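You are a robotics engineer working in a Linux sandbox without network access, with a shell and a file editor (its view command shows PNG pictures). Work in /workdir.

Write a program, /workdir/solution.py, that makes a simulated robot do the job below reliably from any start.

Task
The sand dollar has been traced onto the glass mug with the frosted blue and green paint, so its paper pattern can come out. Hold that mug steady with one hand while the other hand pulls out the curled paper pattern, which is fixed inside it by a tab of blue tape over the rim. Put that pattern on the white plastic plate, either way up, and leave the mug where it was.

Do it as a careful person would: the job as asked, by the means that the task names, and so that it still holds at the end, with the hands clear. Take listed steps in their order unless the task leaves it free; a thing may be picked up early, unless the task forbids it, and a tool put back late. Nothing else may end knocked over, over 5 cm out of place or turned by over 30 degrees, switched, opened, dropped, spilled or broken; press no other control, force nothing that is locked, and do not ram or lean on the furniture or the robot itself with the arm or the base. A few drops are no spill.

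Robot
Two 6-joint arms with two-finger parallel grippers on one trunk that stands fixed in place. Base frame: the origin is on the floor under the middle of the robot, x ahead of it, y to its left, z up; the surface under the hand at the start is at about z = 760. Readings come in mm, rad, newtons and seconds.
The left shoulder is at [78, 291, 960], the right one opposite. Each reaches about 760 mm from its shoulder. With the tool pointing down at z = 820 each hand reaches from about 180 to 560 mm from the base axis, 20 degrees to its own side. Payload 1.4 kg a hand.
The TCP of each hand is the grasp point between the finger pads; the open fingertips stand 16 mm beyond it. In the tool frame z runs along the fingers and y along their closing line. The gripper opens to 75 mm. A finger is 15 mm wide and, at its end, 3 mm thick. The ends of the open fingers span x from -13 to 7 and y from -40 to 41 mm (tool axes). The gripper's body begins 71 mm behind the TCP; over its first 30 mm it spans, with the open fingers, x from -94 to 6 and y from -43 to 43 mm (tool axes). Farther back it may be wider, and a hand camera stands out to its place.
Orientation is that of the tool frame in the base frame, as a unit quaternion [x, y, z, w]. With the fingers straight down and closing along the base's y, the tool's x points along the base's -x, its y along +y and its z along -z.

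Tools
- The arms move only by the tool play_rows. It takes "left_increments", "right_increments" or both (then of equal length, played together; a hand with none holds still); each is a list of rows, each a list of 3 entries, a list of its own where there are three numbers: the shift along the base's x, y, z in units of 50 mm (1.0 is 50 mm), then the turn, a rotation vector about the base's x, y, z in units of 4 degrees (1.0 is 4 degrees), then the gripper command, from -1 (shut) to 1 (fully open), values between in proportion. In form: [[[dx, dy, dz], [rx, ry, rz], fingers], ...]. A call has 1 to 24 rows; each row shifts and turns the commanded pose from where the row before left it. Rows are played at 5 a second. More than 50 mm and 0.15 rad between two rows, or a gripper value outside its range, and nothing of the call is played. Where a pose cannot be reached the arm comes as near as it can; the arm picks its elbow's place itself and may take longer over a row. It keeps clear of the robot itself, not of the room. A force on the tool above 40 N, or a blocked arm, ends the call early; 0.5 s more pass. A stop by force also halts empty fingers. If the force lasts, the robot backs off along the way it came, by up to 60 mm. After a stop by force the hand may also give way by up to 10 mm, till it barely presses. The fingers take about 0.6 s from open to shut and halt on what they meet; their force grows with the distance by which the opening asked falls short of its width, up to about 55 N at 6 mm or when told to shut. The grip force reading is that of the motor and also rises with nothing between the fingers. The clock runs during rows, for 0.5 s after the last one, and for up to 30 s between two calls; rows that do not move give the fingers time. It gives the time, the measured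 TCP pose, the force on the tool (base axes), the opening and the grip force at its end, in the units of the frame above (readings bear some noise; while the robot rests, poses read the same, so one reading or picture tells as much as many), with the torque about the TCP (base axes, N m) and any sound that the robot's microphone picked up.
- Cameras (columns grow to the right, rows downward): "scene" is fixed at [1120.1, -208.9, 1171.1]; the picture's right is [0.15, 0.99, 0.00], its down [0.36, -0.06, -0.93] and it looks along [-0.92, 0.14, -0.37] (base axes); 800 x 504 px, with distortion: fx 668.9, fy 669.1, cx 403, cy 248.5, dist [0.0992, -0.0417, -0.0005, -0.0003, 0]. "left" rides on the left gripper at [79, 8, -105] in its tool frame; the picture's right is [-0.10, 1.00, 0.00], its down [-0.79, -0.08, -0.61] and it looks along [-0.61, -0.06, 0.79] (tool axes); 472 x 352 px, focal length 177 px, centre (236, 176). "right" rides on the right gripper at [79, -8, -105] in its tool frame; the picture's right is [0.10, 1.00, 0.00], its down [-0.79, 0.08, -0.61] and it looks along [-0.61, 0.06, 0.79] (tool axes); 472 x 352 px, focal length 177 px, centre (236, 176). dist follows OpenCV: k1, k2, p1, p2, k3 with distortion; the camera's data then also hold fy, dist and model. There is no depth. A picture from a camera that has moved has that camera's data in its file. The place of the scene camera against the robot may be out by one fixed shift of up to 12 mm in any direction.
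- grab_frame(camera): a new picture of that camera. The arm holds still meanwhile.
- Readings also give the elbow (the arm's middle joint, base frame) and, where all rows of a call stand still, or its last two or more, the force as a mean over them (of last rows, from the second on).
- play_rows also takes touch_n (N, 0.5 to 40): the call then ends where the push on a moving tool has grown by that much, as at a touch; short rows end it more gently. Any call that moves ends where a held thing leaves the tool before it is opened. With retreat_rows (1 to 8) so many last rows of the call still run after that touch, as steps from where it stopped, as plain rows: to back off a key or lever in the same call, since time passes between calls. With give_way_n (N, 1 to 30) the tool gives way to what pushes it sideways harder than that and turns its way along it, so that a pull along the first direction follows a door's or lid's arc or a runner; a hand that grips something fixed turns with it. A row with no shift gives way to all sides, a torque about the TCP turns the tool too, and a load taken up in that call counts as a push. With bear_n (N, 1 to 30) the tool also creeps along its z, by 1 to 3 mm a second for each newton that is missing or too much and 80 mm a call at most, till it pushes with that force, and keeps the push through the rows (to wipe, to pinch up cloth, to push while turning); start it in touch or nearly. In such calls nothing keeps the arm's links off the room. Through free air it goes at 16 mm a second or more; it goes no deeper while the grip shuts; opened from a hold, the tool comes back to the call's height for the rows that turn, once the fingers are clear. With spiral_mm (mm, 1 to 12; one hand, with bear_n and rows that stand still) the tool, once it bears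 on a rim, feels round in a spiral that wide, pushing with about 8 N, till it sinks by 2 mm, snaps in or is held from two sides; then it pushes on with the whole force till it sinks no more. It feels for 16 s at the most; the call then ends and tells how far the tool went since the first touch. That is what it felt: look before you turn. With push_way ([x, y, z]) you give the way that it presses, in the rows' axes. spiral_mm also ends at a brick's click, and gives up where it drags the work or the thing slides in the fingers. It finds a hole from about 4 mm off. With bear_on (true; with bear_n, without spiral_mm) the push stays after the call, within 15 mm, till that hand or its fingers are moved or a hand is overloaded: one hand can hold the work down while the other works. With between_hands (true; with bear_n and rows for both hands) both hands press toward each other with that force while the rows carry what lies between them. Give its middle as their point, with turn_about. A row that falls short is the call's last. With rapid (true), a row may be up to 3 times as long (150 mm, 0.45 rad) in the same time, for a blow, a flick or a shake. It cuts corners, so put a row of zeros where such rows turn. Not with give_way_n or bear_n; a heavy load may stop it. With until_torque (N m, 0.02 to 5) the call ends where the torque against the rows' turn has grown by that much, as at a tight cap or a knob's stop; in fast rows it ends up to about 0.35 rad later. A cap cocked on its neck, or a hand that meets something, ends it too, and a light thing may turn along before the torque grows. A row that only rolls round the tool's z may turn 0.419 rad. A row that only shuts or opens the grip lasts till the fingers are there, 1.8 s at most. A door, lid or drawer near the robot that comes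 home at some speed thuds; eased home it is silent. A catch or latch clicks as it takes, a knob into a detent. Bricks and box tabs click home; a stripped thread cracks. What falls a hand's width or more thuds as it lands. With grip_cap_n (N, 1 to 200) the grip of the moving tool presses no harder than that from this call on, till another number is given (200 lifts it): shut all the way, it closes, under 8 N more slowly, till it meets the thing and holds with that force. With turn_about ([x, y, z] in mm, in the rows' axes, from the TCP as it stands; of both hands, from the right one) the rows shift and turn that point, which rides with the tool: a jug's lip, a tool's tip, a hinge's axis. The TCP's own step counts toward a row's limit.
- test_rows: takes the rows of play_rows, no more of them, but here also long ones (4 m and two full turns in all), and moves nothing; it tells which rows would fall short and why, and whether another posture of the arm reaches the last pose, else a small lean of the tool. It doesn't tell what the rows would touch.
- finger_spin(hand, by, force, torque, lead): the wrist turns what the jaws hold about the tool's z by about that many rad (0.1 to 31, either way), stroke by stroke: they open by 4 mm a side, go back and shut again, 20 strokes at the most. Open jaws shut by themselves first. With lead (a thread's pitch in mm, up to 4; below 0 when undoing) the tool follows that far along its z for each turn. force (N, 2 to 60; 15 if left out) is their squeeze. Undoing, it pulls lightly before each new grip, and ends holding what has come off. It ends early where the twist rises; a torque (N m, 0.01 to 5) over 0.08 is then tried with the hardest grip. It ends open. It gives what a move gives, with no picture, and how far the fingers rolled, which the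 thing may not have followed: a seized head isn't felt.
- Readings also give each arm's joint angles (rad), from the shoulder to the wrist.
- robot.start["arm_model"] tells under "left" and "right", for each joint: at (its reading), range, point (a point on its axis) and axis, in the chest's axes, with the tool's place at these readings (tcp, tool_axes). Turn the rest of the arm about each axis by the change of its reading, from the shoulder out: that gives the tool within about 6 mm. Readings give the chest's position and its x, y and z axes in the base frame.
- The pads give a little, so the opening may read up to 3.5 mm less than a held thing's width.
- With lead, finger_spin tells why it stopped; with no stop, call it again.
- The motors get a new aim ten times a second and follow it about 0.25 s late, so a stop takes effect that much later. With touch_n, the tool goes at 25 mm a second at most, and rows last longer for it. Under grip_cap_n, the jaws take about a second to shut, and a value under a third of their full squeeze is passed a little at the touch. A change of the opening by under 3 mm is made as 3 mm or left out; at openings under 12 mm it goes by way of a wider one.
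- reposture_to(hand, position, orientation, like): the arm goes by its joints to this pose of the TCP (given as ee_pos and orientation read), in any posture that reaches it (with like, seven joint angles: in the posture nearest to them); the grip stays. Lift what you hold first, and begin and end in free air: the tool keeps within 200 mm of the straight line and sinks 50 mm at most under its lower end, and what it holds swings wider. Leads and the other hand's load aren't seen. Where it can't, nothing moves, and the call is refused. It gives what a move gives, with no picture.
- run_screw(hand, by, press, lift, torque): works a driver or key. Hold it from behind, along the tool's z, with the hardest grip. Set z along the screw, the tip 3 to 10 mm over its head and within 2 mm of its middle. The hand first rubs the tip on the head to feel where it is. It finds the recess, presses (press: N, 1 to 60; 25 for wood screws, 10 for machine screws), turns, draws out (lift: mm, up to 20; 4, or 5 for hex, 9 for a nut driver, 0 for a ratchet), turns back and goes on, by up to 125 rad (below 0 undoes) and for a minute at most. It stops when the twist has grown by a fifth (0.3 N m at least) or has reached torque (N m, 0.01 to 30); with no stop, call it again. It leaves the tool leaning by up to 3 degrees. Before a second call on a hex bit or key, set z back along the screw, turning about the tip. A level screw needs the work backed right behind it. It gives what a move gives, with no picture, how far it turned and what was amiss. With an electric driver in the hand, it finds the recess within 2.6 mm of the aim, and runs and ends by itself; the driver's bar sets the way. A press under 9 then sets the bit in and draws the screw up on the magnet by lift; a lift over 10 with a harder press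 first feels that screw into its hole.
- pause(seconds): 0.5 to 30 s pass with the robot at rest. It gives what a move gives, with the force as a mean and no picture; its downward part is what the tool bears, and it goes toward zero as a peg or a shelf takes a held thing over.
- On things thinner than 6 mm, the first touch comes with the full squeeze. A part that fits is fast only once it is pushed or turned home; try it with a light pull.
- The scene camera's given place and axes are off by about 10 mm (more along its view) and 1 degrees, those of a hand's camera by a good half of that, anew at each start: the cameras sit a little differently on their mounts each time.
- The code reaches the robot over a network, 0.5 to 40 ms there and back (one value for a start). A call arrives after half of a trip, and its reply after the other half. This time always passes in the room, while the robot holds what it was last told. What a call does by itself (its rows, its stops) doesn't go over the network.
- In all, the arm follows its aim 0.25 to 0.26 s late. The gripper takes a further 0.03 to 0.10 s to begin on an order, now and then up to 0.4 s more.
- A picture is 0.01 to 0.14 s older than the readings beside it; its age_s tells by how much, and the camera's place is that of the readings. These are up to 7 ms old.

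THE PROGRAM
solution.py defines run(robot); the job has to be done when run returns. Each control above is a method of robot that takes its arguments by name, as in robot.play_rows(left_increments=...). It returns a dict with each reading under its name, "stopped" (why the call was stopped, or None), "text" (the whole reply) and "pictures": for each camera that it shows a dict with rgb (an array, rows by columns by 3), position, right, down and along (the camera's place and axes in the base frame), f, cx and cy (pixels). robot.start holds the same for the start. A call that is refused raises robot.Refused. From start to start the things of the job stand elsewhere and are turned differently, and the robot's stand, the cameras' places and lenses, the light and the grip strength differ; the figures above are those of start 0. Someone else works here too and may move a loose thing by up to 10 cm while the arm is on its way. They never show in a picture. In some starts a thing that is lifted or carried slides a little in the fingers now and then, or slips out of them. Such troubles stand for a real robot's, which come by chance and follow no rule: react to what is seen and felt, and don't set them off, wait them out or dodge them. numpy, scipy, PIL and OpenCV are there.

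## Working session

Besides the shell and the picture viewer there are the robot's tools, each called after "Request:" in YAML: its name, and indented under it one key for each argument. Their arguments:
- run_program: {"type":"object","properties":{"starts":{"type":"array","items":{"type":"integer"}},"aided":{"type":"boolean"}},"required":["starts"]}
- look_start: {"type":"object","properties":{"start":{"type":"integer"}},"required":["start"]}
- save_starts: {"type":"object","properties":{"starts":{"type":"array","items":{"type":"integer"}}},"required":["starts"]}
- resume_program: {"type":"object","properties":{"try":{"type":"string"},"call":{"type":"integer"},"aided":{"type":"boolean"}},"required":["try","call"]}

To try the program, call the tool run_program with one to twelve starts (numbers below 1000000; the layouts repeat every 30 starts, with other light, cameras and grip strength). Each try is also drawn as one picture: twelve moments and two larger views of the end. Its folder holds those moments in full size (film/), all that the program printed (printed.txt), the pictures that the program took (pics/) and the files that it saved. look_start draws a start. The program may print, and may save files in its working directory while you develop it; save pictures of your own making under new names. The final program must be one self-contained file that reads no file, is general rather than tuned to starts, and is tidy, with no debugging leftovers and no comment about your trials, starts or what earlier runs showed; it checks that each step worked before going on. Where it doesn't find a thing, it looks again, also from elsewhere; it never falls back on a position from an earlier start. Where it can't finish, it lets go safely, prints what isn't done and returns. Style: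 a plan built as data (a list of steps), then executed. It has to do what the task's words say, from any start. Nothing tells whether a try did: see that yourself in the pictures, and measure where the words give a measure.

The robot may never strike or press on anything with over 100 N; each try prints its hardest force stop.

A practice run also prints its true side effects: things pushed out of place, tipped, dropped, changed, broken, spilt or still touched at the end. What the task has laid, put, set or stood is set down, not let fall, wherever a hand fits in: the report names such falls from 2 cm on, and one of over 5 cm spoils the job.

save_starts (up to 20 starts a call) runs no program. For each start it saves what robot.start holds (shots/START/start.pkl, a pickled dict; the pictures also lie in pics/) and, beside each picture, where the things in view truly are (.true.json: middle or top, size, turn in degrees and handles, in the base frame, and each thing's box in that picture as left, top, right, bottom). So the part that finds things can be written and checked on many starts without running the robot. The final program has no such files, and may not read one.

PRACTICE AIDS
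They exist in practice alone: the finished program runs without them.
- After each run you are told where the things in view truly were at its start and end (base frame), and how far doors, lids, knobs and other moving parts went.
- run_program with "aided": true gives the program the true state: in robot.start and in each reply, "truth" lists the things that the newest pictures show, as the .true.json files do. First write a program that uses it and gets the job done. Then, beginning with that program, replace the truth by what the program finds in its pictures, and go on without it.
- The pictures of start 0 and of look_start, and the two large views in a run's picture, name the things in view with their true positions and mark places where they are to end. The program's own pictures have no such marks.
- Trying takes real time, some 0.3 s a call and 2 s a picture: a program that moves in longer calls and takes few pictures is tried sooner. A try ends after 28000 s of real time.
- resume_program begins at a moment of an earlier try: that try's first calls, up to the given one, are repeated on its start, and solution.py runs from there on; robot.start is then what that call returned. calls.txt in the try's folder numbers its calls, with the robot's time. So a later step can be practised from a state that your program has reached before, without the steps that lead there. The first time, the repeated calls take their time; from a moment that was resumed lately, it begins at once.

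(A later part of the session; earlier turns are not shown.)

```bash
cd /workdir; cat src/c_arms.py src/d_plan.py
```

```text
# ------------------------------------------------------------------ the arms' geometry

UPPER_ARM, FOREARM, FOREARM_SKEW = 264.0, math.hypot(245, 60), math.atan2(60, 245)
WRIST_LINK, TOOL_LENGTH, TOOL_OFFSET = 74.0, 166.3, 44.0
JOINT_LOW = np.array([-1.9, -0.9, 0.45, -1.45, -1.40, -1.97])
JOINT_HIGH = np.array([1.9, 1.9, 2.75, 1.44, 1.40, 1.97])
PARKED = {hand: np.array([0.6 * s, 0.05, 1.5, 1.35, 0.0, 0.0]) for hand, s in SIDE.items()}

# Balls (x, y, z, radius in the tool frame) that cover fingers, gripper, wrist and camera.
HAND_BALLS = np.array(
    [[x, s * y, z, r] for s in (-1, 1) for x, y, z, r in (
        (0, 14, 9, 8), (-7, 15, -10, 13), (-6, 21, -36, 15), (-30, 19, -34, 15),
        (-10, 27, -66, 20), (-44, 27, -66, 20), (-78, 27, -66, 20))]
    + [[-44, 0, z, 33] for z in (-100, -135, -170)]
    + [[-84, 0, -95, 20], [0, 0, -72, 14], [10, 0, -117, 11], [45, 0, -117, 11], [88, 0, -115, 23]], float)
BALL_RADII = np.r_[HAND_BALLS[:, 3], 42, 38, 48, 60, 40, 36, 36, 36, 36]


def base_of(hand):
    return np.array([60.0, 300.0 * SIDE[hand], 960.0])


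def joints_for(hand, p, R):
    """Joint angles (base yaw, shoulder, elbow, wrist pitch, wrist yaw, roll) for one tool pose or many."""
    wrist = p - TOOL_OFFSET * R[..., 0] - TOOL_LENGTH * R[..., 2] - base_of(hand)
    yaw = np.arctan2(wrist[..., 1], wrist[..., 0])
    out = np.stack([np.cos(yaw), np.sin(yaw), 0 * yaw], -1)
    z = R[..., 2]
    pitch = np.arctan2(dot(z, out), z[..., 2]) % (2 * math.pi)
    swing = np.arcsin(np.clip(dot(z, np.cross(UP, out)), -1, 1))
    rest = np.cos(pitch)[..., None] * out - np.sin(pitch)[..., None] * UP
    roll = np.arctan2(dot(np.cross(rest, R[..., 0]), z), dot(rest, R[..., 0]))
    r = dot(wrist, out) - WRIST_LINK * np.sin(pitch) - 20
    h = wrist[..., 2] - WRIST_LINK * np.cos(pitch)
    bend = np.arccos(np.clip((r * r + h * h - UPPER_ARM ** 2 - FOREARM ** 2) / (2 * UPPER_ARM * FOREARM), -1, 1))
    shoulder = np.arctan2(r, h) - np.arctan2(FOREARM * np.sin(bend), UPPER_ARM + FOREARM * np.cos(bend))
    elbow = bend + FOREARM_SKEW
    return np.stack([yaw, shoulder, elbow, pitch - shoulder - elbow, swing, roll], -1)


def joint_room(q):
    """How far the nearest joint stays from the limit that the plans keep to."""
    return np.minimum(q - JOINT_LOW, JOINT_HIGH - q).min(-1)


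def spare_reach(q):
    """How much farther the elbow can still stretch the arm."""
    return UPPER_ARM + FOREARM - np.sqrt(UPPER_ARM ** 2 + FOREARM ** 2 + 2 * UPPER_ARM * FOREARM * np.cos(q[..., 2] - FOREARM_SKEW))


def arm_at(hand, q):
    """The tool's place and axes, and the centres of the balls that cover the arm, for one row of joint angles or many."""
    yaw, shoulder, elbow, wrist_pitch, swing, roll = (q[..., k, None] for k in range(6))
    out = np.concatenate([np.cos(yaw), np.sin(yaw), 0 * yaw], -1)

    def pitched(angle):
        return np.sin(angle) * out + np.cos(angle) * UP

    pitch = shoulder + elbow + wrist_pitch
    at_shoulder = base_of(hand) + 20 * out
    at_elbow = at_shoulder + UPPER_ARM * pitched(shoulder)
    at_pitch = at_elbow + FOREARM * pitched(shoulder + elbow - FOREARM_SKEW)
    at_wrist = at_pitch + WRIST_LINK * pitched(pitch)
    rest = pitched(pitch + math.pi / 2)
    z = np.cos(swing) * pitched(pitch) + np.sin(swing) * np.cross(UP, out)
    x = np.cos(roll) * rest + np.sin(roll) * np.cross(z, rest)
    R = np.stack([x, np.cross(z, x), z], -1)
    p = at_wrist + TOOL_OFFSET * x + TOOL_LENGTH * z
    heel = at_elbow + 60 * pitched(shoulder + elbow - math.pi / 2)
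    links = [at_wrist - 55 * rest, (at_wrist + at_pitch) / 2, at_pitch, at_elbow, (at_shoulder + at_elbow) / 2]
    links += [heel + t * (at_pitch - heel) for t in (0.2, 0.4, 0.6, 0.8)]
    hand_balls = p[..., None, :] + HAND_BALLS[:, :3] @ np.swapaxes(R, -1, -2)
    return p, R, np.concatenate([hand_balls, np.stack(links, -2)], -2)


def loaded_arm(hand, q, load):
    """The centres and radii of the balls that cover an arm and its load, given as points in the tool frame."""
    p, R, balls = arm_at(hand, q)
    centres = np.concatenate([balls, p[..., None, :] + load @ np.swapaxes(R, -1, -2)], -2)
    return centres, np.r_[BALL_RADII, np.full(len(load), 8)]


def arm_gap(a, b, a_radii=BALL_RADII, b_radii=BALL_RADII):
    """The least gap between two sets of balls."""
    squares = dot(a, a)[..., :, None] + dot(b, b)[..., None, :] - 2 * a @ np.swapaxes(b, -1, -2)
    return (np.sqrt(np.maximum(squares, 0)) - a_radii[:, None] - b_radii).min((-1, -2))


def drum_gap(balls, centre, radius, top, radii=BALL_RADII):
    """The least gap between balls and an upright drum that stands on the table."""
    aside = np.linalg.norm(balls[..., :2] - centre[:2], axis=-1) - radius
    above = balls[..., 2] - top
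    outside = np.hypot(np.maximum(aside, 0), np.maximum(above, 0)) + np.minimum(np.maximum(aside, above), 0)
    return (outside - radii).min(-1)


def mug_gap(balls, mug, radii=BALL_RADII):
    handle = mug.centre + 76 * bearing(mug.tab + HANDLE_FROM_TAB)
    return np.minimum(drum_gap(balls, mug.centre, 60, RIM_Z + 5, radii), drum_gap(balls, handle, 22, RIM_Z - 7, radii))


def plate_gap(balls, floor):
    """The least gap between an arm's balls and the plate's floor and brim."""
    aside = np.maximum(np.abs(np.linalg.norm(balls[..., :2] - floor[:2], axis=-1) - PLATE_R + 13) - 13, 0)
    brim = np.hypot(aside, np.maximum(balls[..., 2] - PLATE_RIM_Z - 2, 0))
    return (np.minimum(brim, balls[..., 2] - floor[2]) - BALL_RADII).min(-1)


def table_gap(balls, radii=BALL_RADII):
    return (balls[..., 2] - radii).min(-1) - TABLE_Z


def trunk_gap(balls):
    """The least gap between the balls of hand and wrist and the bench that carries the arms."""
    count = len(HAND_BALLS) + 3
    beyond = np.maximum(np.abs(balls[..., :count, :] - [30, 0, 750]) - [125, 390, 250], 0)
    return (np.linalg.norm(beyond, axis=-1) - BALL_RADII[:count]).min(-1)


def find_route(hand, start, goal, gaps, margins, widening):
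    """The corners of a short way through joint space along which each of the gaps keeps its margin, or None.

    Where an end lies closer to something than its margin, the gap has to widen from there by so many mm a rad."""
    ends = np.array([start, goal])
    at_ends = gaps(ends) - 3

    def allowed(q):
        needs = (at_ends + widening * np.abs(q[:, None] - ends).max(-1, keepdims=True)).min(1)
        return (gaps(q) >= np.minimum(needs, margins)).all(1)

    def clear(a, b):
        return allowed(np.linspace(a, b, 4 + int(np.abs(b - a).max() / 0.04))).all()

    if clear(start, goal):
        return ends
    random = np.random.default_rng(0)
    scatter = random.normal(size=(500, 6)) * random.uniform(0.05, 0.6, (500, 1))
    vias = [start + random.uniform(0, 1, (500, 1)) * (goal - start) + scatter]
    for p, R in zip(*arm_at(hand, ends)[:2]):
        vias.append(joints_for(hand, p + random.normal(size=(120, 3)) * 90, np.array([R] * 120)))
    vias = np.clip(np.concatenate(vias), JOINT_LOW, JOINT_HIGH)
    vias = vias[allowed(vias)]
    from_start, to_goal = [], []
    for via in vias[np.argsort(np.linalg.norm(vias[:, None] - ends, axis=-1).sum(1))]:
        first, second = clear(start, via), clear(via, goal)
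        if first and second:
            return np.array([start, via, goal])
        from_start += [via] * int(first)
        to_goal += [via] * int(second)
    pairs = ((a, b) for a in from_start[::len(from_start) // 20 + 1] for b in to_goal[::len(to_goal) // 20 + 1])
    return next((np.array([start, a, b, goal]) for a, b in pairs if clear(a, b)), None)


# ------------------------------------------------------------------ choosing the grips

TAB_DEPTH, HOLD_DEPTH = 11.0, 18.0
HOVER = 90.0
FINGER_EDGE = np.array([[6, 0, 16], [-5, 0, 15.5], [-12, 0, 8], [-21, 0, -3], [-34, 0, -18], [6, 0, -40]], float)

# A grip on the rim gives the tool's place and axes in the mug's frame, whose x points from the rim's middle to the tab.
Grip = namedtuple('Grip', 'p R way_in depth strain')
Roles = namedtuple('Roles', 'cost holder hold puller pinch pull')
Laying = namedtuple('Laying', 'cost p R')
Carry = namedtuple('Carry', 'cost hand grip target')


def rim_grip(angle, way, lean, radius, depth, easy_lean):
    """The grip whose jaws straddle the rim at an angle from the tab, leaning along the rim; angles in degrees."""
    outward = bearing(math.radians(angle))
    y = way * outward
    R = turn(-math.radians(lean) * y) @ np.c_[np.cross(y, -UP), y, -UP]
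    edge = FINGER_EDGE @ R.T
    edge = np.concatenate([np.linspace(a, b, 20) for a, b in zip(edge, np.roll(edge, -1, 0))])
    height = 1 - depth - edge[:, 2].min()
    along = np.cross(UP, y)
    sunk = edge[edge[:, 2] + height <= 1] @ along
    strain = (max(lean - easy_lean, 0) / 22) ** 2 + (min(lean, 0) / 15) ** 2
    pad_middle = (sunk.min() + sunk.max()) / 2 - min(3.3 * math.sin(math.radians(lean)), 2.5)
    p = radius * outward + height * UP - pad_middle * along
    return Grip(p, R, UP + along * np.clip((lean - 25) / 55, 0, 1), depth, strain)


def tipped(grip, angle):
    """A grip tipped sideways, one finger higher than the other, by an angle in degrees."""
    tilt = turn([0, math.radians(angle), 0])
    return Grip(tilt @ grip.p + abs(angle) / 6 * UP, tilt @ grip.R, tilt @ grip.way_in, grip.depth, grip.strain + abs(angle) / 5)


def pattern_outline():
    """Points along the paper's edges and at the tab, in the mug's frame."""
    corners = np.array([[42, -11], [59, -53], [-3, -70], [-21, -28]], float)
    edges = np.concatenate([np.linspace(a, b, 3, endpoint=False) for a, b in zip(corners, np.roll(corners, -1, 0))])
    paper = [51 * bearing(math.radians(angle)) + height * UP for angle, height in edges]
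    return np.array(paper + [[TAB_R, -13, 3], [TAB_R, 13, 3]])


def slanting_tool(heading, pitch, way, roll):
    """Tool axes with one finger above the other; angles in degrees."""
    z = math.cos(math.radians(pitch)) * bearing(math.radians(heading)) - math.sin(math.radians(pitch)) * UP
    x = way * unit(np.cross(UP, z))
    return np.c_[x, np.cross(z, x), z] @ turn(math.radians(roll) * UP)


PINCHES = [rim_grip(0, way, lean, TAB_R, TAB_DEPTH, 12) for way in (-1, 1) for lean in range(-12, 55, 6)]
HOLDS = [rim_grip(angle, way, lean, RIM_R, HOLD_DEPTH, 22)
         for angle in range(95, 231, 15) for way in (-1, 1) for lean in range(-10, 63, 8)]
PICKS = [tipped(rim_grip(0, way, lean, 0, LYING_Z - TABLE_Z, 10), angle)
         for way in (-1, 1) for lean in range(-20, 41, 10) for angle in (-12, 0, 12)]
PATTERN = pattern_outline()
# The tab's ways out, in the mug's frame: straight up, or swerving aside once the tape is off.
PULLS = np.array([[[0, 0, 20], [-4, 0, 45], [-6, 0, 72], [-6, 0, 100]],
                  [[0, 0, 25], [-12, -10, 47], [-20, -29, 73], [-16, -52, 100]]], float)
SLANTS = np.array([slanting_tool(*angles) for angles in itertools.product(
    range(-120, 121, 15), (28, 33, 39, 46, 54), (-1, 1), (-15, 0, 15))])


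def mug_frame(mug):
    return tilt_to(mug.normal) @ turn(mug.tab * UP)


def grip_pose(mug, grip, rise=0.0):
    return mug.centre + mug_frame(mug) @ (grip.p + rise * grip.way_in), mug_frame(mug) @ grip.R


def grip_options(hand, mug, grips, pull=np.zeros((0, 3))):
    """For each grip: its strain, endless if it's out of reach on the way in or in a pull, and the arm's balls there."""
    frame = mug_frame(mug)
    p = np.array([grip.p + np.r_[np.outer([0, HOVER / 2, HOVER], grip.way_in), pull] for grip in grips])
    q = joints_for(hand, mug.centre + p @ frame.T, frame @ np.array([grip.R for grip in grips])[:, None])
    balls = arm_at(hand, q)[2]
    room = joint_room(q).min(1)
    usable = (room > 0) & (trunk_gap(balls).min(1) > 15) & (table_gap(balls).min(1) > 25)
    strain = np.maximum(0.1 - room, 0) * 8 + (np.maximum(42 - spare_reach(q[:, 0]), 0) / 14) ** 2
    return np.where(usable, strain + [grip.strain for grip in grips], np.inf), balls


def way_back(R):
    """The shift that takes the fingers off what they have laid down: backward as well where one is under it."""
    return -40 * heading_of(R) * (np.abs(R[..., 2, 1:2]) > 0.3) + 17 * UP


def heading_of(R):
    return unit(R[..., 2] * [1, 1, 0] + [1e-6, 0, 0])


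def choose_laying(hand, held, tools, plate, mug):
    """The pose, from the middle of the plate's floor and with one of the given axes, that lays the pattern flattest; or None."""
    floor = np.r_[plate[:2], PLATE_FLOOR_Z]
    off_centre = np.repeat([0.0, -18.0, 14.0], len(tools))
    R = np.concatenate([tools] * 3)
    points = held @ np.swapaxes(R, 1, 2)
    p = np.c_[-points[..., :2].mean(1), 3 - points[..., 2].min(1)] + off_centre[:, None] * heading_of(R)
    way = np.stack([p, p + way_back(R) / 2, p + way_back(R), p + way_back(R) + 65 * UP, p + 85 * UP], 1)
    q = joints_for(hand, floor + way, R[:, None])
    room = joint_room(q).min(1)
    if not (room > 0).any():
        return None
    off_centre, R, points, p, q, room = (values[room > 0] for values in (off_centre, R, points, p, q, room))
    balls = arm_at(hand, q)[2]
    other = arm_at(OTHER[hand], PARKED[OTHER[hand]])[2]
    clear = np.min([mug_gap(balls, mug), trunk_gap(balls), arm_gap(balls, other) - 10], (0, 2))
    lift = np.maximum(7 - plate_gap(balls, floor).min(1), 0)
    p[:, 2] += lift
    cost = (points[..., 2].mean(1) + p[:, 2] + lift / 2) / 4 + np.maximum(0.15 - room, 0) * 12 + np.maximum(45 - clear, 0) / 12
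    cost += np.abs(off_centre) / 25 - 0.3 * R[:, 0, 2] + np.where((clear > 18) & (lift < 12), 0, np.inf)
    k = cost.argmin()
    return Laying(cost[k], p[k], R[k]) if np.isfinite(cost[k]) else None


def laying_pose(ring, laying, rise=0.0):
    """The tool's pose for a laying, or so much above it, given the plate's rim as that hand sees it."""
    slant = tilt_to(ring.normal)
    return ring.centre + slant @ (laying.p + (rise + PLATE_FLOOR_Z - PLATE_RIM_Z) * UP), slant @ laying.R


def laying_lookouts(hand, held, laying, plate, mug):
    """Joint angles, with the tool turned as for a laying, from which that hand's camera has the plate before it."""
    along = laying.R @ nominal_mount(hand)[1][:, 2]
    for rise, back in ((85, 55), (80, 0), (140, 90)):
        q = joints_for(hand, np.r_[plate[:2], PLATE_FLOOR_Z] + laying.p + rise * UP - back * along, laying.R)
        balls, radii = loaded_arm(hand, q, held)
        if not back or (joint_room(q) > 0.03 and min(trunk_gap(balls), mug_gap(balls, mug, radii) - 15) > 25):
            yield q


def crowding(gap, least, ample):
    return np.where(gap < least, np.inf, (np.maximum(ample - gap, 0) / 15) ** 2)


def choose_grips(puller, pull, mug, failed):
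    """The easiest pair of grips for a pull that keeps both hands and the pattern apart, on the way in and out too.

    Grips like those that have failed, given as (hand, grip), are taken less gladly."""

    def options(hand, grips, *way):
        strain, balls = grip_options(hand, mug, grips, *way)
        for tried in (grip for who, grip in failed if who == hand):
            strain += [2.0 * (apart(grip.p, tried.p) < 20 and np.abs(grip.R - tried.R).max() < 0.2) for grip in grips]
        return strain, balls

    pinch_strain, pinch_balls = options(puller, PINCHES, pull[1::2])
    hold_strain, hold_balls = options(OTHER[puller], HOLDS)
    drawn = (PATTERN + np.r_[pull, pull[-1:] + 20 * UP][:, None]) @ mug_frame(mug).T + mug.centre
    usable, radii = np.isfinite(hold_strain), np.zeros(len(PATTERN))
    hold_strain[usable] += crowding(arm_gap(drawn, hold_balls[usable, :1], radii).min(1), 5, 30)
    hold_strain[usable] += crowding(arm_gap(drawn[-1], hold_balls[usable, 1:], radii).min(1), 15, 35)
    i, j = np.nonzero(np.isfinite(pinch_strain[:, None] + hold_strain))
    cost = pinch_strain[i] + hold_strain[j] + crowding(arm_gap(pinch_balls[i], hold_balls[j, :1]).min(1), 14, 42)
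    cost += crowding(arm_gap(pinch_balls[i, -1:], hold_balls[j, 1:]).min(1), 5, 20) + abs(pull[-1, 1]) / 60
    if not np.isfinite(cost).any():
        return None
    k = cost.argmin()
    return Roles(cost[k], OTHER[puller], HOLDS[j[k]], puller, PINCHES[i[k]], pull)


def cheapest(choices):
    return min(filter(None, choices), key=lambda choice: choice.cost, default=None)


def choose_roles(mug, plate, failed=()):
    """Which hand holds, which pulls, and where each grips; None if the hands can't do it where the mug stands."""
    choices = []
    for puller in SIDE:
        roles = cheapest(choose_grips(puller, pull, mug, failed) for pull in PULLS)
        laying = roles and choose_laying(puller, (PATTERN - roles.pinch.p) @ roles.pinch.R, SLANTS, plate, mug)
        if laying:
            choices.append(roles._replace(cost=roles.cost + laying.cost / 2))
    return cheapest(choices)


def choose_carry(mug, target):
    """The hand and the grip that take the mug to a target most easily; the cost is endless if none can."""
    halfway = Mug((mug.centre + target.centre) / 2, UP, mug.tab + wrapped(target.tab - mug.tab) / 2)
    carries = []
    for hand in SIDE:
        strain = np.max([grip_options(hand, place, HOLDS)[0] for place in (mug, halfway, target)], 0)
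        carries.append(Carry(strain.min(), hand, HOLDS[strain.argmin()], target))
    return cheapest(carries)


def choose_fetch(mug, plate):
    """The carry with the least shift and turn that brings the mug well within reach of both hands; or None."""
    inward = unit(np.array([380.0, 40.0, mug.centre[2]]) - mug.centre)
    shifts = [np.zeros(3)] + [d * turn(a * UP) @ inward for d in (35, 70, 110, 160, 220, 290) for a in (-0.6, 0, 0.6)]
    moves = [(np.linalg.norm(shift) / 60 + abs(spin) / 30, shift, math.radians(spin))
             for shift in shifts for spin in (0, -20, 20, -40, 40, -65, 65, -90, 90, -120, 120)]
    best = None
    for effort, shift, spin in sorted(moves, key=lambda move: move[0])[1:]:
        if best and effort + 6 > best.cost:
            break
        from_plate = [apart(place, plate) for place in np.linspace(mug.centre, mug.centre + shift, 12)]
        if mug.centre[0] + shift[0] < min(345, mug.centre[0]) or min(from_plate) < min(200, from_plate[0]):
            continue
        carry = choose_carry(mug, Mug(mug.centre + shift, UP, mug.tab + spin))
        roles = np.isfinite(carry.cost) and choose_roles(carry.target, plate)
        if roles and (best is None or effort + carry.cost + roles.cost < best.cost):
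            best = carry._replace(cost=effort + carry.cost + roles.cost)
    return best


def tab_spot(lying):
    """The place and bearing at which the jaws close on the sides of a lying pattern's tab, given as for a rim."""
    outward = unit(lying.tab - lying.disc)
    return Mug(lying.tab + 4 * outward, UP, math.atan2(outward[0], -outward[1]))


def flat_load(lying, p, R):
    """A lying pattern's outline in the frame of a tool that takes it, and the tool's axes that keep it level."""
    outline = circle(lying.disc - (LYING_Z - TABLE_Z) * UP, 34, count=8)
    return (outline - p) @ R, turn(np.outer(np.radians(range(0, 360, 15)), UP)) @ R


def choose_pick(lying, plate, mug):
    """The hand and the grip that take a lying pattern to the plate, clear of mug and plate; or None."""
    picks = []
    for hand, grip in itertools.product(SIDE, PICKS):
        p, R = grip_pose(tab_spot(lying), grip)
        q = joints_for(hand, p + np.outer([0, 45, HOVER], grip.way_in), np.array([R] * 3))
        balls = arm_at(hand, q)[2]
        clear = min(mug_gap(balls, mug).min(), drum_gap(balls, plate, PLATE_R, PLATE_RIM_Z).min() + 12, trunk_gap(balls).min())
        if clear > 0 and joint_room(q).min() > 0.03 and choose_laying(hand, *flat_load(lying, p, R), plate, mug):
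            picks.append((grip.strain + max(30 - clear, 0) / 8 + apart(p, base_of(hand)) / 200, hand, grip))
    return min(picks, key=lambda pick: pick[0])[1:] if picks else None


def lookout(hand, target, distance):
    """Joint angles from which a hand's camera has a place in the free part of its picture; or None."""
    heading = unit((target - base_of(hand)) * [1, 1, 0])
    across = np.cross(UP, heading)
    place, axes = nominal_mount(hand)
    for lean in (0, 12, 24, 36, 48, -12, -24):
        R = turn(-math.radians(lean) * across) @ np.c_[-heading, across, -UP]
        p = target - R @ (place + distance * axes @ unit(np.array([0, -0.38, 1])))
        q = joints_for(hand, p, R)
        if joint_room(q) > 0.03 and trunk_gap(arm_at(hand, q)[2]) > 25 and p[2] > RIM_Z + 60:
            return q
    return None
```

```bash
cd /workdir; cat src/e_robot.py; cat src/z_dev.py
```

```text
# ------------------------------------------------------------------ moving

# The gaps to keep on the way to the other arm, the mug, the table and the trunk, and how fast they widen from a closer start.
MARGINS, WIDENING = np.array([30, 45, 130, 25]), np.array([0, 80, 0, 0])
LAG = np.array([3.5, 9.5, 6, 6.5, 5, 4]) / 1000  # how far friction keeps each joint behind its command


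class Trouble(Exception):
    """A step didn't work."""


class Arms:
    """The robot's two arms and their cameras."""

    def __init__(self, robot):
        self.robot, self.readings = robot, robot.start
        self.openings = {hand: 75.0 for hand in SIDE}
        self.leads = {hand: np.zeros(6) for hand in SIDE}  # how far the joints' commands are ahead of their readings
        self.mounts = {hand: nominal_mount(hand) + (0.0,) for hand in SIDE}
        for hand in SIDE:
            self.view(hand)

    def pose(self, hand):
        return (np.array(self.readings[hand + '_ee_pos'], float),
                Rotation.from_quat(self.readings[hand + '_orientation']).as_matrix())

    def joints(self, hand):
        return joints_for(hand, *self.pose(hand))

    def balls(self, hand):
        return arm_at(hand, self.joints(hand))[2]

    def width(self, hand):
        return self.readings[hand + '_width']

    def view(self, hand):
        """What a hand's camera sees now; its mount is measured anew till the fingers' outline fits well."""
        picture = self.robot.grab_frame(camera=hand)['pictures'][hand]
        if self.mounts[hand][2] < 0.9 and self.width(hand) > 60:
            measured = calibrate_mount(View(picture, *nominal_mount(hand)), self.width(hand))
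            if measured[2] > max(self.mounts[hand][2], 0.6):
                self.mounts[hand] = measured
        (p, R), (place, axes, _) = self.pose(hand), self.mounts[hand]
        view = View(picture, p + R @ place, R @ axes)
        view.free = clear_of_hand(View(picture, place, axes), self.width(hand))
        return view

    def pivot(self, hand):
        """The point about which a hand mostly tilts away from its reading: under or over its wrist."""
        p, R = self.pose(hand)
        return p - (TOOL_LENGTH + WRIST_LINK) * R[:, 2] * [1, 1, 0]

    def levelled(self, hand, ring, height):
        """Where a level ring that a hand sees truly lies: its slant in the picture is an error in the hand's reading."""
        centre = self.pivot(hand) + (ring.centre - self.pivot(hand)) @ tilt_to(ring.normal)
        return np.r_[centre[:2], height] if abs(centre[2] - height) < 30 else None

    def play(self, hand, steps, **options):
        """Play shifts and turns of a tool; tells whether a touch that was asked for ended them."""
        rows = [[(shift / 50).tolist(), (np.degrees(rotvec) / 4).tolist(), self.openings[hand] / 37.5 - 1]
                for shift, rotvec in steps]
        for first in range(0, len(rows), 24):
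            aim = self.pose(hand)[0] + sum(shift for shift, _ in steps[first:first + 24])
            try:
                self.readings = self.robot.play_rows(**{hand + '_increments': rows[first:first + 24]}, **options)
            except self.robot.Refused as refusal:
                raise Trouble(f'the {hand} arm refused to move: {refusal}') from None
            stop = self.readings['stopped']
            if stop and 'touch_n' in options and 'held thing' not in stop:
                return True
            if stop and not ('blocked' in stop and np.linalg.norm(aim - self.pose(hand)[0]) < 35):
                raise Trouble(stop)
        return False

    def follow(self, hand, places, axes, pace, **options):
        """Move along closely spaced poses that begin at the present one, at up to a pace in mm a row."""
        turns = Rotation.from_matrix(axes)
        lengths = np.max([np.linalg.norm(np.diff(places, axis=0), axis=1), 280 * (turns[1:] * turns[:-1].inv()).magnitude(),
                          220 * np.abs(np.diff(joints_for(hand, places, axes)[:, :3], axis=0)).max(1)], 0)
        along = np.r_[0, np.cumsum(lengths + 1e-6)]
        count = math.ceil(along[-1] / pace)
        shares = np.ones(1) if count == 1 else np.r_[0.5, np.ones(count - 1), 0.5]
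        stops = np.clip(np.r_[0, np.cumsum(shares)] / shares.sum(), 0, 1) * along[-1]
        places = np.stack([np.interp(stops, along, column) for column in places.T], 1)
        return self.lead_through(hand, places, Slerp(along, turns)(stops).as_matrix(), **options)

    def lead_through(self, hand, places, axes, **options):
        """Play a row for each pose after the present one, with each joint's command ahead by what friction takes."""
        q, leads = joints_for(hand, places, axes), [self.leads[hand]]
        low, high = np.clip(leads[0], -2.5 * LAG, -LAG), np.clip(leads[0], LAG, 2.5 * LAG)
        for step in np.diff(q, axis=0):
            leads.append(np.clip(leads[-1] + 5 * step, low, high) if step.any() else leads[-1])
        (plain, plain_axes, _), (ahead, ahead_axes, _) = arm_at(hand, q), arm_at(hand, q + leads)
        axes = ahead_axes @ np.swapaxes(plain_axes, 1, 2) @ axes
        self.leads[hand] = np.zeros(6)
        touched = self.play(hand, list(zip(np.diff(places + ahead - plain, axis=0), map(turn_between, axes, axes[1:]))), **options)
        if not self.readings['stopped']:
            self.leads[hand] = np.clip(leads[-1] + 0.7 * (q[-1] - self.joints(hand)), -5 * LAG, 5 * LAG)
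        return touched

    def move(self, hand, p, R, pace=15, **options):
        """Move in a straight line."""
        here, axes = self.pose(hand)
        return self.follow(hand, np.array([here, p]), np.array([axes, R]), pace, **options)

    def shift(self, hand, by, pace=15, **options):
        p, R = self.pose(hand)
        return self.move(hand, p + by, R, pace, **options)

    def settle(self, hand, p, R, within=2.5, pace=15):
        """Move in a straight line, then make up for what the soft joints leave; tells how far off the hand ends."""
        for attempt in range(4):
            self.move(hand, p, R, pace)
            miss = np.linalg.norm(p - self.pose(hand)[0])
            if not within + attempt * 0.7 < miss < 20 - 3 * attempt:
                break
        return miss

    def reach(self, hand, p, R, within=2.5):
        if self.settle(hand, p, R, within) > 9:
            raise Trouble(f"the {hand} hand didn't get to its place")

    def lower(self, hand, p, R):
        """Go down to a pose in short steps, or ease off what holds the hand up before; gives the least height reached."""

        def held_up(aim):
            self.move(hand, aim, R, 9)
            return self.pose(hand)[0][2] > aim[2] + 4.5

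        start = self.pose(hand)[0]
        for aim in np.linspace(start, p, 2 + int(np.linalg.norm(p - start) / 8))[1:]:
            if held_up(aim) and held_up(aim):
                touching = self.pose(hand)[0]
                self.settle(hand, touching + 4 * UP, R)
                return touching[2]
        return self.pose(hand)[0][2]

    def travel(self, hand, goal, mug, loads, pace):
        """Go to joint angles, clear of other arm, mug, table and trunk, and with the hands' loads clear as well."""
        other, other_radii = loaded_arm(OTHER[hand], self.joints(OTHER[hand]), loads[OTHER[hand]])

        def gaps(q):
            balls, radii = loaded_arm(hand, q, loads[hand])
            height = table_gap(balls, radii)
            return np.stack([arm_gap(balls, other, radii, other_radii), mug_gap(balls, mug, radii) if mug else height, height,
                             trunk_gap(balls)], -1)

        routes = (find_route(hand, self.joints(hand), goal, gaps, *needs) for needs in ((MARGINS, WIDENING), (0.55 * MARGINS, 0)))
        corners = next((route for route in routes if route is not None), None)
        if corners is None or gaps(goal)[0] < 5:
            raise Trouble(f'the {hand} arm has no clear way')
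        self.by_joints(hand, corners, pace)

    def by_joints(self, hand, corners, pace):
        q = np.concatenate([np.linspace(a, b, 30) for a, b in zip(corners, corners[1:])])
        self.follow(hand, *arm_at(hand, q)[:2], pace)

    def raised(self, hand, by):
        """The joint angles that lift a hand from the shoulder, which even a stretched arm can do."""
        return self.joints(hand) - np.array([0, by / (apart(self.pose(hand)[0], base_of(hand)) - 20), 0, 0, 0, 0])

    def open(self, hand, opening, rows=3, **options):
        self.openings[hand] = opening
        self.lead_through(hand, *(np.array([part] * (rows + 1)) for part in self.pose(hand)), **options)

    def shut(self, hand, force):
        """Close the fingers with a force at the most; gives the width of what they hold."""
        self.open(hand, 0.0, 7, grip_cap_n=force)
        return self.width(hand)


# ---- development hooks
import pickle, os
np.set_printoptions(precision=1,suppress=True,linewidth=190)
LOG=[]; _run=run; FULL=open('full.txt','w') if __name__!='solution' or not os.path.exists('mk.sh') else open(os.devnull,'w')
_print=print
def print(*a): _print(*a); _print(*a,file=FULL,flush=True)
def note(*a): _print(*a,file=FULL,flush=True)
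def _t(arms): return 't%.0f'%arms.readings['time_s']
def _wrap(cls,name,after):
    f=getattr(cls,name)
    def g(self,*a,**k):
        r=f(self,*a,**k); after(self,r,*a,**k); return r
    setattr(cls,name,g)
_wrap(Arms,'view',lambda s,v,h:LOG.append((h,v.rgb.astype(np.uint8),v.f,v.middle,v.place,v.axes,v.free.astype(bool),s.pose(h),s.readings['time_s'])))
_wrap(Arms,'shut',lambda s,w,h,f:note('   ',_t(s),'shut',h,w,s.readings[h+'_grip_force'],s.pose(h)[0]))
_wrap(Arms,'move',lambda s,r,h,p,R,*a,**k:note('          ',_t(s),'move',h,p,'miss',s.pose(h)[0]-p,np.degrees(turn_between(R,s.pose(h)[1])),'q',np.round(s.joints(h)*100).astype(int),s.readings[h+'_force']))
_wrap(Job,'mug_seen',lambda s,r,h,v,sup:note('   ',_t(s.arms),'mug',h,r and (r[0].centre[:2],round(math.degrees(r[0].tab)),r[1])))
_wrap(Job,'plate_seen',lambda s,r,h,v:note('   ',_t(s.arms),'plate',h,r))
_play=Arms.play
def _p(self,hand,steps,**o):
    try: return _play(self,hand,steps,**o)
    finally:
        x=[l[:90] for l in self.readings.get('text','').split('\n') if l and not l.startswith(('left','right','chest','time','truth','stops so'))]
        if x or 'touch_n' in o: note('   ',_t(self),hand,self.pose(hand)[0],self.readings[hand+'_force'],self.width(hand),x)
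Arms.play=_p
_fp=fit_plate
def fit_plate(view,centre,normal=UP,slack=0.06):
    r=_fp(view,centre,normal,slack)
    if slack<0.05: note('       fit_plate',r.centre-centre,np.degrees(r.normal[:2]),'sup %.2f h %.0f'%(r.support,(view.place-r.centre)@r.normal))
    return r
_rn=rim_near
def rim_near(view,pivot,mug):
    r=_rn(view,pivot,mug); t=tab_on(view,r); note('       rim #%d'%(len(LOG)-1),r.centre-mug.centre,np.degrees(r.normal[:2]),'sup %.2f h %.0f'%(r.support,(view.place-r.centre)@r.normal),t and round(math.degrees(wrapped(t-mug.tab)))); return r
_pi=patterns_in
def patterns_in(view,low,high):
    r=_pi(view,low,high); note('       patterns #%d'%(len(LOG)-1),r); return r
def _d(g): return (round(math.degrees(math.atan2(g.p[1],g.p[0]))%360),round(math.degrees(math.asin(-g.R[2,0]))))
def _step(st):
    def act(job):
        note(_t(job.arms),st.name)
        try: st.action(job)
        except Trouble: raise
        except Exception:
            import traceback; print(traceback.format_exc()); raise
        if st.action is Job.fetch_mug and job.roles: print('roles',job.roles.puller,'%.1f'%job.roles.cost,_d(job.roles.pinch),_d(job.roles.hold),job.roles.pull[-1,1],'fetched' if job.home else '')
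    return st._replace(action=act)
PLAN=[g._replace(steps=[_step(s) for s in g.steps]) for g in PLAN]; BACK_OFF=[_step(s) for s in BACK_OFF]
CALLS=[]
class Spy:
    def __init__(s,robot):
        s.r=robot; s.start=robot.start; s.Refused=robot.Refused; CALLS.append((None,{k:v for k,v in robot.start.items() if k!='pictures'}))
    def grab_frame(s,**k): return s.r.grab_frame(**k)
    def play_rows(s,**k):
        r=s.r.play_rows(**k); CALLS.append((k,{a:v for a,v in r.items() if a!='pictures'})); return r
def run(robot):
    try: _run(Spy(robot))
    finally: pickle.dump(LOG,open('log.pkl','wb')); pickle.dump(CALLS,open('calls.pkl','wb'))
_wrap(Arms,'by_joints',lambda s,r,h,c,pace:note('          ',_t(s),'joints',h,len(c),'at',s.pose(h)[0],'miss',s.pose(h)[0]-arm_at(h,c[-1])[0]))
_fr=find_route
def find_route(h,a,b,g,m,w):
    import time; t=time.process_time(); r=_fr(h,a,b,g,m,w)
    if r is None or len(r)>2: note('           route',w,None if r is None else len(r),g(a),g(b),'%.1fs'%(time.process_time()-t))
    return r
```

```bash
cd /workdir; cat src/f_job.py
```

```text
# ------------------------------------------------------------------ the job

AREA = (np.array([230.0, -560.0]), np.array([700.0, 520.0]))
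LOOK_AT = [(440, 130), (440, -220), (470, 340), (520, -30), (450, -420), (330, 20), (580, 180), (330, 260), (570, -250)]
ON_RIM, IN_HAND, LOOSE, ON_PLATE = 'on the rim', 'in the hand', 'loose', 'on the plate'
WALL_WIDTH, TAB_WIDTH, TAB_BREADTH = (2, 8.5), (7, 14), (16, 36)
RIM_OPENING, PICK_OPENING = 32.0, 48.0
SWING = 8.0  # how far a mug that is lifted by one side swings in under the hand


def in_area(place):
    return place is not None and (AREA[0] < place[:2]).all() and (place[:2] < AREA[1]).all()


class Job:
    """What is known of the things, and the steps that work on them."""

    def __init__(self, robot):
        self.arms = Arms(robot)
        self.plate = self.mug = self.roles = None
        self.home, self.fetched = None, False  # where the mug stood when first gripped, and whether it's been carried off
        self.aloft = None  # the hand that has lifted the mug, and its height at the grip
        self.pattern = ON_RIM
        self.carrier, self.held = None, np.zeros((0, 3))  # the hand with the pattern, and its outline in the tool frame
        self.tools = SLANTS  # the tool's axes with which it can be laid down
        self.last_at = None  # where the pattern last was, once it's loose
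        self.clear_height = 0.0  # how high that hand has to be before it moves off
        self.at_rim = {}  # the grips that hands are at, or on their way into
        self.failed = []  # the grips that went wrong, as (hand, grip)
        self.layings = 0  # how often a hand has set out to lay the pattern down

    # -------------------------------------------------------------- getting about

    def go(self, hand, goal):
        loads = {who: self.held if who == self.carrier else self.held[:0] for who in SIDE}
        self.arms.travel(hand, goal, self.mug, loads, 25 if hand == self.carrier else 35)

    def park(self, hand):
        if np.abs(self.arms.joints(hand) - PARKED[hand]).max() > 0.15:
            self.go(hand, PARKED[hand])

    def looks_at(self, target, distances):
        """Views of a place as (hand, view), from the nearer hand first."""
        for hand in sorted(SIDE, key=lambda hand: apart(target, base_of(hand)) + 300 * (hand == self.carrier)):
            goal = next((goal for goal in (lookout(hand, target, distance) for distance in distances) if goal is not None), None)
            if goal is not None:
                if arm_gap(arm_at(hand, goal)[2], self.arms.balls(OTHER[hand])) < 60:
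                    self.park(OTHER[hand])
                self.go(hand, goal)
                yield hand, self.arms.view(hand)

    def looks_round(self, first=None):
        """Views of the table: of a likely place, or else from where the hands are, and then of one part after another."""
        if first is None:
            yield from ((hand, self.arms.view(hand)) for hand in SIDE)
        for x, y in ([] if first is None else [first[:2]]) + LOOK_AT:
            yield from itertools.islice(self.looks_at(np.array([x, y, 810.0]), (330, 400)), 1)

    # -------------------------------------------------------------- finding the things

    def plate_seen(self, hand, view):
        places = (self.arms.levelled(hand, ring, PLATE_RIM_Z) for ring in plates_in(view, *AREA) if ring.support > 0.55)
        return next(filter(in_area, places), None)

    def mug_seen(self, hand, view, support):
        """The mug with the pattern, or the one near where it last stood, and whether the tab is on its rim; or None."""
        for ring in rims_in(view, *AREA):
            centre, tab = self.arms.levelled(hand, ring, RIM_Z), tab_on(view, ring)
            if ring.support < support or not in_area(centre) or apart(centre, self.plate) < 110:
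                continue
            if tab is not None or (self.mug and apart(centre, self.mug.centre) < 130):
                return Mug(centre, UP, self.mug.tab if tab is None else tab), tab is not None
        return None

    def find_plate(self):
        for look in self.looks_round(self.plate):
            glimpse = self.plate_seen(*look)
            for close in () if glimpse is None else self.looks_at(glimpse, (290, 340, 400)):
                plate = self.plate_seen(*close)
                if plate is not None:
                    self.plate = plate
                    return
        raise Trouble("the plate isn't to be seen")

    def find_mug(self):
        for look in self.looks_round(self.mug and self.mug.centre):
            glimpse = self.mug_seen(*look, 0.33)
            for close in self.looks_at(glimpse[0].centre, (225, 290)) if glimpse else ():
                sight = self.mug_seen(*close, 0.5)
                if sight:
                    self.mug, taped = sight
                    if self.pattern in (ON_RIM, LOOSE):
                        self.pattern = ON_RIM if taped else LOOSE
                    return
        raise Trouble("the mug isn't to be seen")

    # -------------------------------------------------------------- working at the mug

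    def rim_seen(self, hand, expected):
        """The mug as a hand near it sees it; a camera too low over the rim leaves what's expected as it is."""
        view = self.arms.view(hand)
        height = (view.place - expected.centre) @ expected.normal
        if height < 30:
            return expected
        ring = rim_near(view, self.arms.pivot(hand), expected)
        if ring.support < 0.3:
            raise Trouble(f"the {hand} hand doesn't see the mug where it stood")
        tab = tab_on(view, ring) if height > 85 and self.pattern == ON_RIM else None
        if tab is not None and abs(wrapped(tab - expected.tab)) > 0.35:
            raise Trouble('the mug has been turned')
        return Mug(ring.centre, ring.normal, expected.tab if tab is None else tab)

    def pinch_rim(self, hand, grip, force, widths):
        """Bring the open fingers down over the rim, looking again on the way, and shut them; gives the mug as seen."""
        arms = self.arms
        arms.openings[hand] = RIM_OPENING
        self.go(hand, joints_for(hand, *grip_pose(self.mug, grip, HOVER)))
        self.at_rim[hand], seen = grip, self.mug
        for rise, within in ((62, 6), (grip.depth + 19, 4), (0, 2.5)):
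            seen = self.rim_seen(hand, seen)
            arms.reach(hand, *grip_pose(seen, grip, rise), within)
        if not widths[0] < arms.shut(hand, force) < widths[1]:
            raise Trouble(f'the {hand} fingers missed their grip on the rim')
        return seen

    def release_mug(self):
        """Open the hands that are at the rim, and take them out the way they came."""
        for hand, grip in reversed(list(self.at_rim.items())):
            self.arms.open(hand, RIM_OPENING)
            p, R = self.arms.pose(hand)
            rise = min(RIM_Z + grip.p[2] + HOVER - p[2], HOVER - 10)
            if rise > 10:
                self.arms.shift(hand, rise * R @ (grip.way_in @ grip.R))
            del self.at_rim[hand]

    def set_mug_down(self):
        """Lower the lifted mug till the table takes it."""
        (hand, height), self.aloft = self.aloft, None
        for _ in range(3):
            above = self.arms.pose(hand)[0][2] - height
            touched = self.arms.shift(hand, -(above + 7) * UP, 4, touch_n=7)
            if self.arms.pose(hand)[0][2] < height + (9 if touched else -2):
                break

    def carry_mug(self, carry):
        """Lift the mug a little by its wall, set it down at the target, and see where it has come to stand."""
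        arms, hand = self.arms, carry.hand
        self.park(OTHER[hand])
        self.pinch_rim(hand, carry.grip, 45, WALL_WIDTH)
        p, R = arms.pose(hand)
        self.home, self.fetched, self.aloft = self.home or self.mug, True, (hand, p[2])
        goal = grip_pose(carry.target, carry.grip)[0]
        shift = goal - grip_pose(self.mug, carry.grip)[0] + SWING * unit((carry.target.centre - goal) * [1, 1, 0])
        arms.shift(hand, 16 * UP, 6)
        spin, self.mug = turn((carry.target.tab - self.mug.tab) * UP), carry.target
        arms.settle(hand, p + shift + 12 * UP, spin @ R, 3, 10)
        self.set_mug_down()
        self.release_mug()
        self.find_mug()

    def fetch_mug(self):
        self.roles = choose_roles(self.mug, self.plate, self.failed)
        awkward = not self.roles or self.roles.cost > 17 or len(self.failed) > 1 and self.roles.cost > 7.5
        fetch = awkward and choose_fetch(self.mug, self.plate)
        if fetch:
            self.carry_mug(fetch)
            self.roles = choose_roles(self.mug, self.plate) or choose_roles(fetch.target, self.plate)
        if not self.roles:
            raise Trouble("the hands can't reach the mug")

    def return_mug(self):
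        """Carry the mug back if it doesn't stand where it did."""
        for allowed in (12 if self.fetched else 30, 12, 20):
            carry = choose_carry(self.mug, self.home)
            if apart(self.mug.centre, self.home.centre) < allowed and abs(wrapped(self.mug.tab - self.home.tab)) < 0.3:
                break
            if not np.isfinite(carry.cost):
                raise Trouble("the hands can't reach the mug")
            self.carry_mug(carry)
        if apart(self.mug.centre, self.home.centre) > 30:
            raise Trouble("the mug doesn't come to stand in its place")

    def hold_mug(self):
        self.park(self.roles.puller)
        self.pinch_rim(self.roles.holder, self.roles.hold, 25, WALL_WIDTH)
        self.home = self.home or self.mug

    def pull_pattern(self):
        arms, hand = self.arms, self.roles.puller
        seen = self.pinch_rim(hand, self.roles.pinch, 25, TAB_WIDTH)
        if not WALL_WIDTH[0] < arms.width(self.roles.holder) < WALL_WIDTH[1]:
            raise Trouble('the mug is no longer held')
        p, R = arms.pose(hand)
        del self.at_rim[hand]
        self.pattern, self.carrier, self.clear_height = IN_HAND, hand, p[2] + self.roles.pull[-1, 2] + 12
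        self.held, self.tools = (PATTERN @ mug_frame(seen).T + seen.centre - p) @ R, SLANTS
        for shift in self.roles.pull:
            arms.move(hand, p + mug_frame(seen) @ shift, R, 8)
        if arms.width(hand) < 4:
            raise Trouble('the tab slipped out of the fingers')
        self.lift_pattern()

    def lift_pattern(self):
        """Raise the pattern till its lower edge is well over the rim, as far as the other arm leaves room."""
        arms, hand = self.arms, self.carrier
        for _ in range(3):
            lack = self.clear_height - arms.pose(hand)[0][2]
            goal = arms.raised(hand, lack + 8)
            if lack < 5 or arm_gap(arm_at(hand, goal)[2], arms.balls(OTHER[hand])) < 12:
                break
            arms.by_joints(hand, [arms.joints(hand), goal], 10)

    # -------------------------------------------------------------- working at the plate

    def plate_ahead(self, laying):
        """The plate's rim as the hand with the pattern sees it from near its laying pose; None if it isn't seen there."""
        hand, best = self.carrier, None
        for goal in laying_lookouts(hand, self.held, laying, self.plate, self.mug):
            self.go(hand, goal)
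            for ring in plates_in(self.arms.view(hand), self.plate[:2] - 110, self.plate[:2] + 110)[:1]:
                place = self.arms.levelled(hand, ring, PLATE_RIM_Z)
                if place is not None and apart(place, self.plate) < 35 and ring.support > (best.support if best else 0.42):
                    best = ring
            if best and best.support > 0.55:
                break
        return best

    def lay_pattern(self):
        """Lay the pattern on the plate by sight; by touch if that has failed twice although the plate is there."""
        arms, hand = self.arms, self.carrier
        self.park(OTHER[hand])
        self.lift_pattern()
        laying = choose_laying(hand, self.held, self.tools, self.plate, self.mug)
        if not laying:
            raise Trouble("the plate is out of the hand's reach")
        self.layings += 1
        ring = self.plate_ahead(laying)
        if ring:
            arms.reach(hand, *laying_pose(ring, laying, 35), 4)
            closer = fit_plate(arms.view(hand), ring.centre, ring.normal, 0.02)
            moved = closer.support < 0.15 or np.linalg.norm(closer.centre - ring.centre) > 15
            if not moved or self.layings > 2:
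                self.set_pattern_down(*laying_pose(closer if closer.support > 0.45 and not moved else ring, laying))
                return
        if self.layings <= 2:
            raise Trouble("the plate isn't to be seen where it stood")
        self.lay_by_touch(self.plate, laying)

    def lay_by_touch(self, spot, laying):
        level = Ring(np.r_[spot[:2], PLATE_RIM_Z], UP, 0)
        self.go(self.carrier, joints_for(self.carrier, *laying_pose(level, laying, 60)))
        self.set_pattern_down(*laying_pose(level, laying, -25))

    def set_pattern_down(self, p, R):
        """Lower the pattern to a pose or till it touches, open the fingers a little and draw them off it."""
        arms, hand = self.arms, self.carrier
        arms.lower(hand, p, R)
        self.pattern, self.carrier, self.last_at = LOOSE, None, p
        for _ in range(2):
            arms.open(hand, arms.width(hand) + 8)
        p, R = arms.pose(hand)
        for share in (0.3, 1):
            arms.move(hand, p + share * way_back(R) + 6 * UP, R, 8)
        arms.shift(hand, 65 * UP)

    def put_pattern_aside(self):
        """Lay a pattern that can't be brought onto the plate as near to it as the hand gets."""
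        for spot in np.linspace(self.plate, [330, 150 * SIDE[self.carrier], PLATE_RIM_Z], 5):
            laying = choose_laying(self.carrier, self.held, self.tools, spot, self.mug)
            if laying:
                self.lay_by_touch(spot, laying)
                return
        raise Trouble('there is no place for it')

    def pattern_seen(self, view, near, within):
        """The loose pattern within a distance of a place, unless it's in the mug; or None."""
        return next((lying for lying in patterns_in(view, near[:2] - within, near[:2] + within)
                     if apart(lying.disc, near) < within and apart(lying.disc, self.mug.centre) > 55), None)

    def check_pattern(self):
        for _, view in self.looks_at(self.plate, (260, 320, 400)):
            for ring in plates_in(view, self.plate[:2] - 110, self.plate[:2] + 110):
                lying = self.pattern_seen(view, ring.centre, 100)
                if lying and apart((lying.disc + lying.tab) / 2, ring.centre) < 70:
                    self.pattern = ON_PLATE
                    return
        raise Trouble("the pattern isn't to be seen on the plate")

    def find_pattern(self):
        """Look for the loose pattern round where it last was."""
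        near = self.mug.centre if self.last_at is None else self.last_at
        for _, view in itertools.chain(self.looks_at(np.r_[near[:2], LYING_Z], (320, 400)), self.looks_round(self.plate)):
            glimpse = self.pattern_seen(view, near, 260)
            for _, close in self.looks_at(glimpse.disc, (240, 300, 380)) if glimpse else ():
                lying = self.pattern_seen(close, glimpse.disc, 60)
                if lying:
                    return lying
        raise Trouble("the pattern isn't to be seen")

    def pick_pattern_up(self):
        """Take a pattern that has fallen beside the plate by the sides of its tab."""
        arms, lying = self.arms, self.find_pattern()
        self.last_at = lying.disc
        if apart((lying.disc + lying.tab) / 2, self.plate) < 65:
            return
        pick = choose_pick(lying, self.plate, self.mug)
        if not pick:
            raise Trouble("the fingers can't get at the pattern")
        hand, grip = pick
        self.park(OTHER[hand])
        arms.openings[hand] = 75.0
        self.go(hand, joints_for(hand, *grip_pose(tab_spot(lying), grip, HOVER)))
        lying = self.pattern_seen(arms.view(hand), lying.disc, 45) or lying
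        arms.openings[hand] = PICK_OPENING
        p, R = grip_pose(tab_spot(lying), grip)
        above = p + 6 * unit(lying.tab - lying.disc) + 32 * UP
        arms.reach(hand, above, R, 4)
        error = arms.lower(hand, above - 54 * UP, R) - p[2]
        arms.shift(hand, 6 * UP, 6)
        tab = tape_near(arms.view(hand), lying.tab + error * UP)
        if tab is None:
            raise Trouble("the pattern's tab isn't between the fingers")
        lying = Lying(lying.disc + tab - lying.tab, tab)
        for rise in (9, 2):
            arms.settle(hand, grip_pose(tab_spot(lying), grip)[0] + rise * UP, R, 3, 6)
        if not TAB_BREADTH[0] < arms.shut(hand, 12) < TAB_BREADTH[1]:
            arms.open(hand, PICK_OPENING)
            raise Trouble("the fingers missed the pattern's tab")
        self.pattern, self.carrier, self.clear_height = IN_HAND, hand, RIM_Z + 50
        self.held, self.tools = flat_load(lying, *arms.pose(hand))
        arms.shift(hand, 60 * grip.way_in, 10)

    # -------------------------------------------------------------- backing off

    def take_stock(self):
        """After a trouble: note the grip that failed, and whether the pattern is still held."""
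        self.failed += list(self.at_rim.items())[-1:]
        if self.carrier and self.arms.width(self.carrier) < 4:
            self.pattern, self.carrier, self.last_at = LOOSE, None, self.arms.pose(self.carrier)[0]

    def raise_hands(self):
        for hand in SIDE:
            p, R = self.arms.pose(hand)
            if p[2] < RIM_Z + 20:
                self.arms.settle(hand, np.r_[p[:2], RIM_Z + 35], R, 10)
        if self.carrier:
            self.lift_pattern()

    def clear_hands(self):
        for hand in SIDE:
            self.park(hand)


# ------------------------------------------------------------------ the plan

Step = namedtuple('Step', 'name action needed', defaults=[lambda job: True])
Stage = namedtuple('Stage', 'aim attempts steps')

# What a trouble may have left to be done before anything else.
BACK_OFF = [
    Step('set the mug down', Job.set_mug_down, lambda job: job.aloft),
    Step('let go of the mug', Job.release_mug, lambda job: job.at_rim),
    Step('raise the hands', Job.raise_hands),
]

PLAN = [
    Stage('the pattern is to lie on the plate', 6, [
        Step('find the plate', Job.find_plate),
        Step('find the mug', Job.find_mug),
        Step('have the mug within reach of both hands', Job.fetch_mug, lambda job: job.pattern == ON_RIM),
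        Step('hold the mug', Job.hold_mug, lambda job: job.pattern == ON_RIM),
        Step('pull the pattern out', Job.pull_pattern, lambda job: job.pattern == ON_RIM),
        Step('let go of the mug', Job.release_mug, lambda job: job.at_rim),
        Step('pick the fallen pattern up', Job.pick_pattern_up, lambda job: job.pattern == LOOSE),
        Step('lay the pattern on the plate', Job.lay_pattern, lambda job: job.pattern == IN_HAND),
        Step('see that the pattern lies on the plate', Job.check_pattern),
    ]),
    Stage('the hands are to be empty', 2, [
        Step('put the pattern aside', Job.put_pattern_aside, lambda job: job.pattern == IN_HAND),
    ]),
    Stage('the mug is to stand where it was', 3, [
        Step('see where the mug stands', Job.find_mug, lambda job: job.home),
        Step('carry the mug back', Job.return_mug, lambda job: job.home),
    ]),
    Stage('the hands are to be clear', 3, [
        Step('park the arms', Job.clear_hands),
    ]),
]


def work_through(job, stage):
    """Take a stage's steps in order; after a trouble, back off and begin again. Tells whether they all worked."""
    for _ in range(stage.attempts):
        try:
            for step in BACK_OFF + stage.steps:
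                if step.needed(job):
                    step.action(job)
            return True
        except (Trouble, ValueError, IndexError) as trouble:
            print(f"Couldn't {step.name}: {trouble}.")
            job.take_stock()
    return False


def run(robot):
    job = Job(robot)
    undone = [stage.aim for stage in PLAN if not work_through(job, stage)]
    print(f"Not done: {'; '.join(undone)}." if undone else 'Done.')
```

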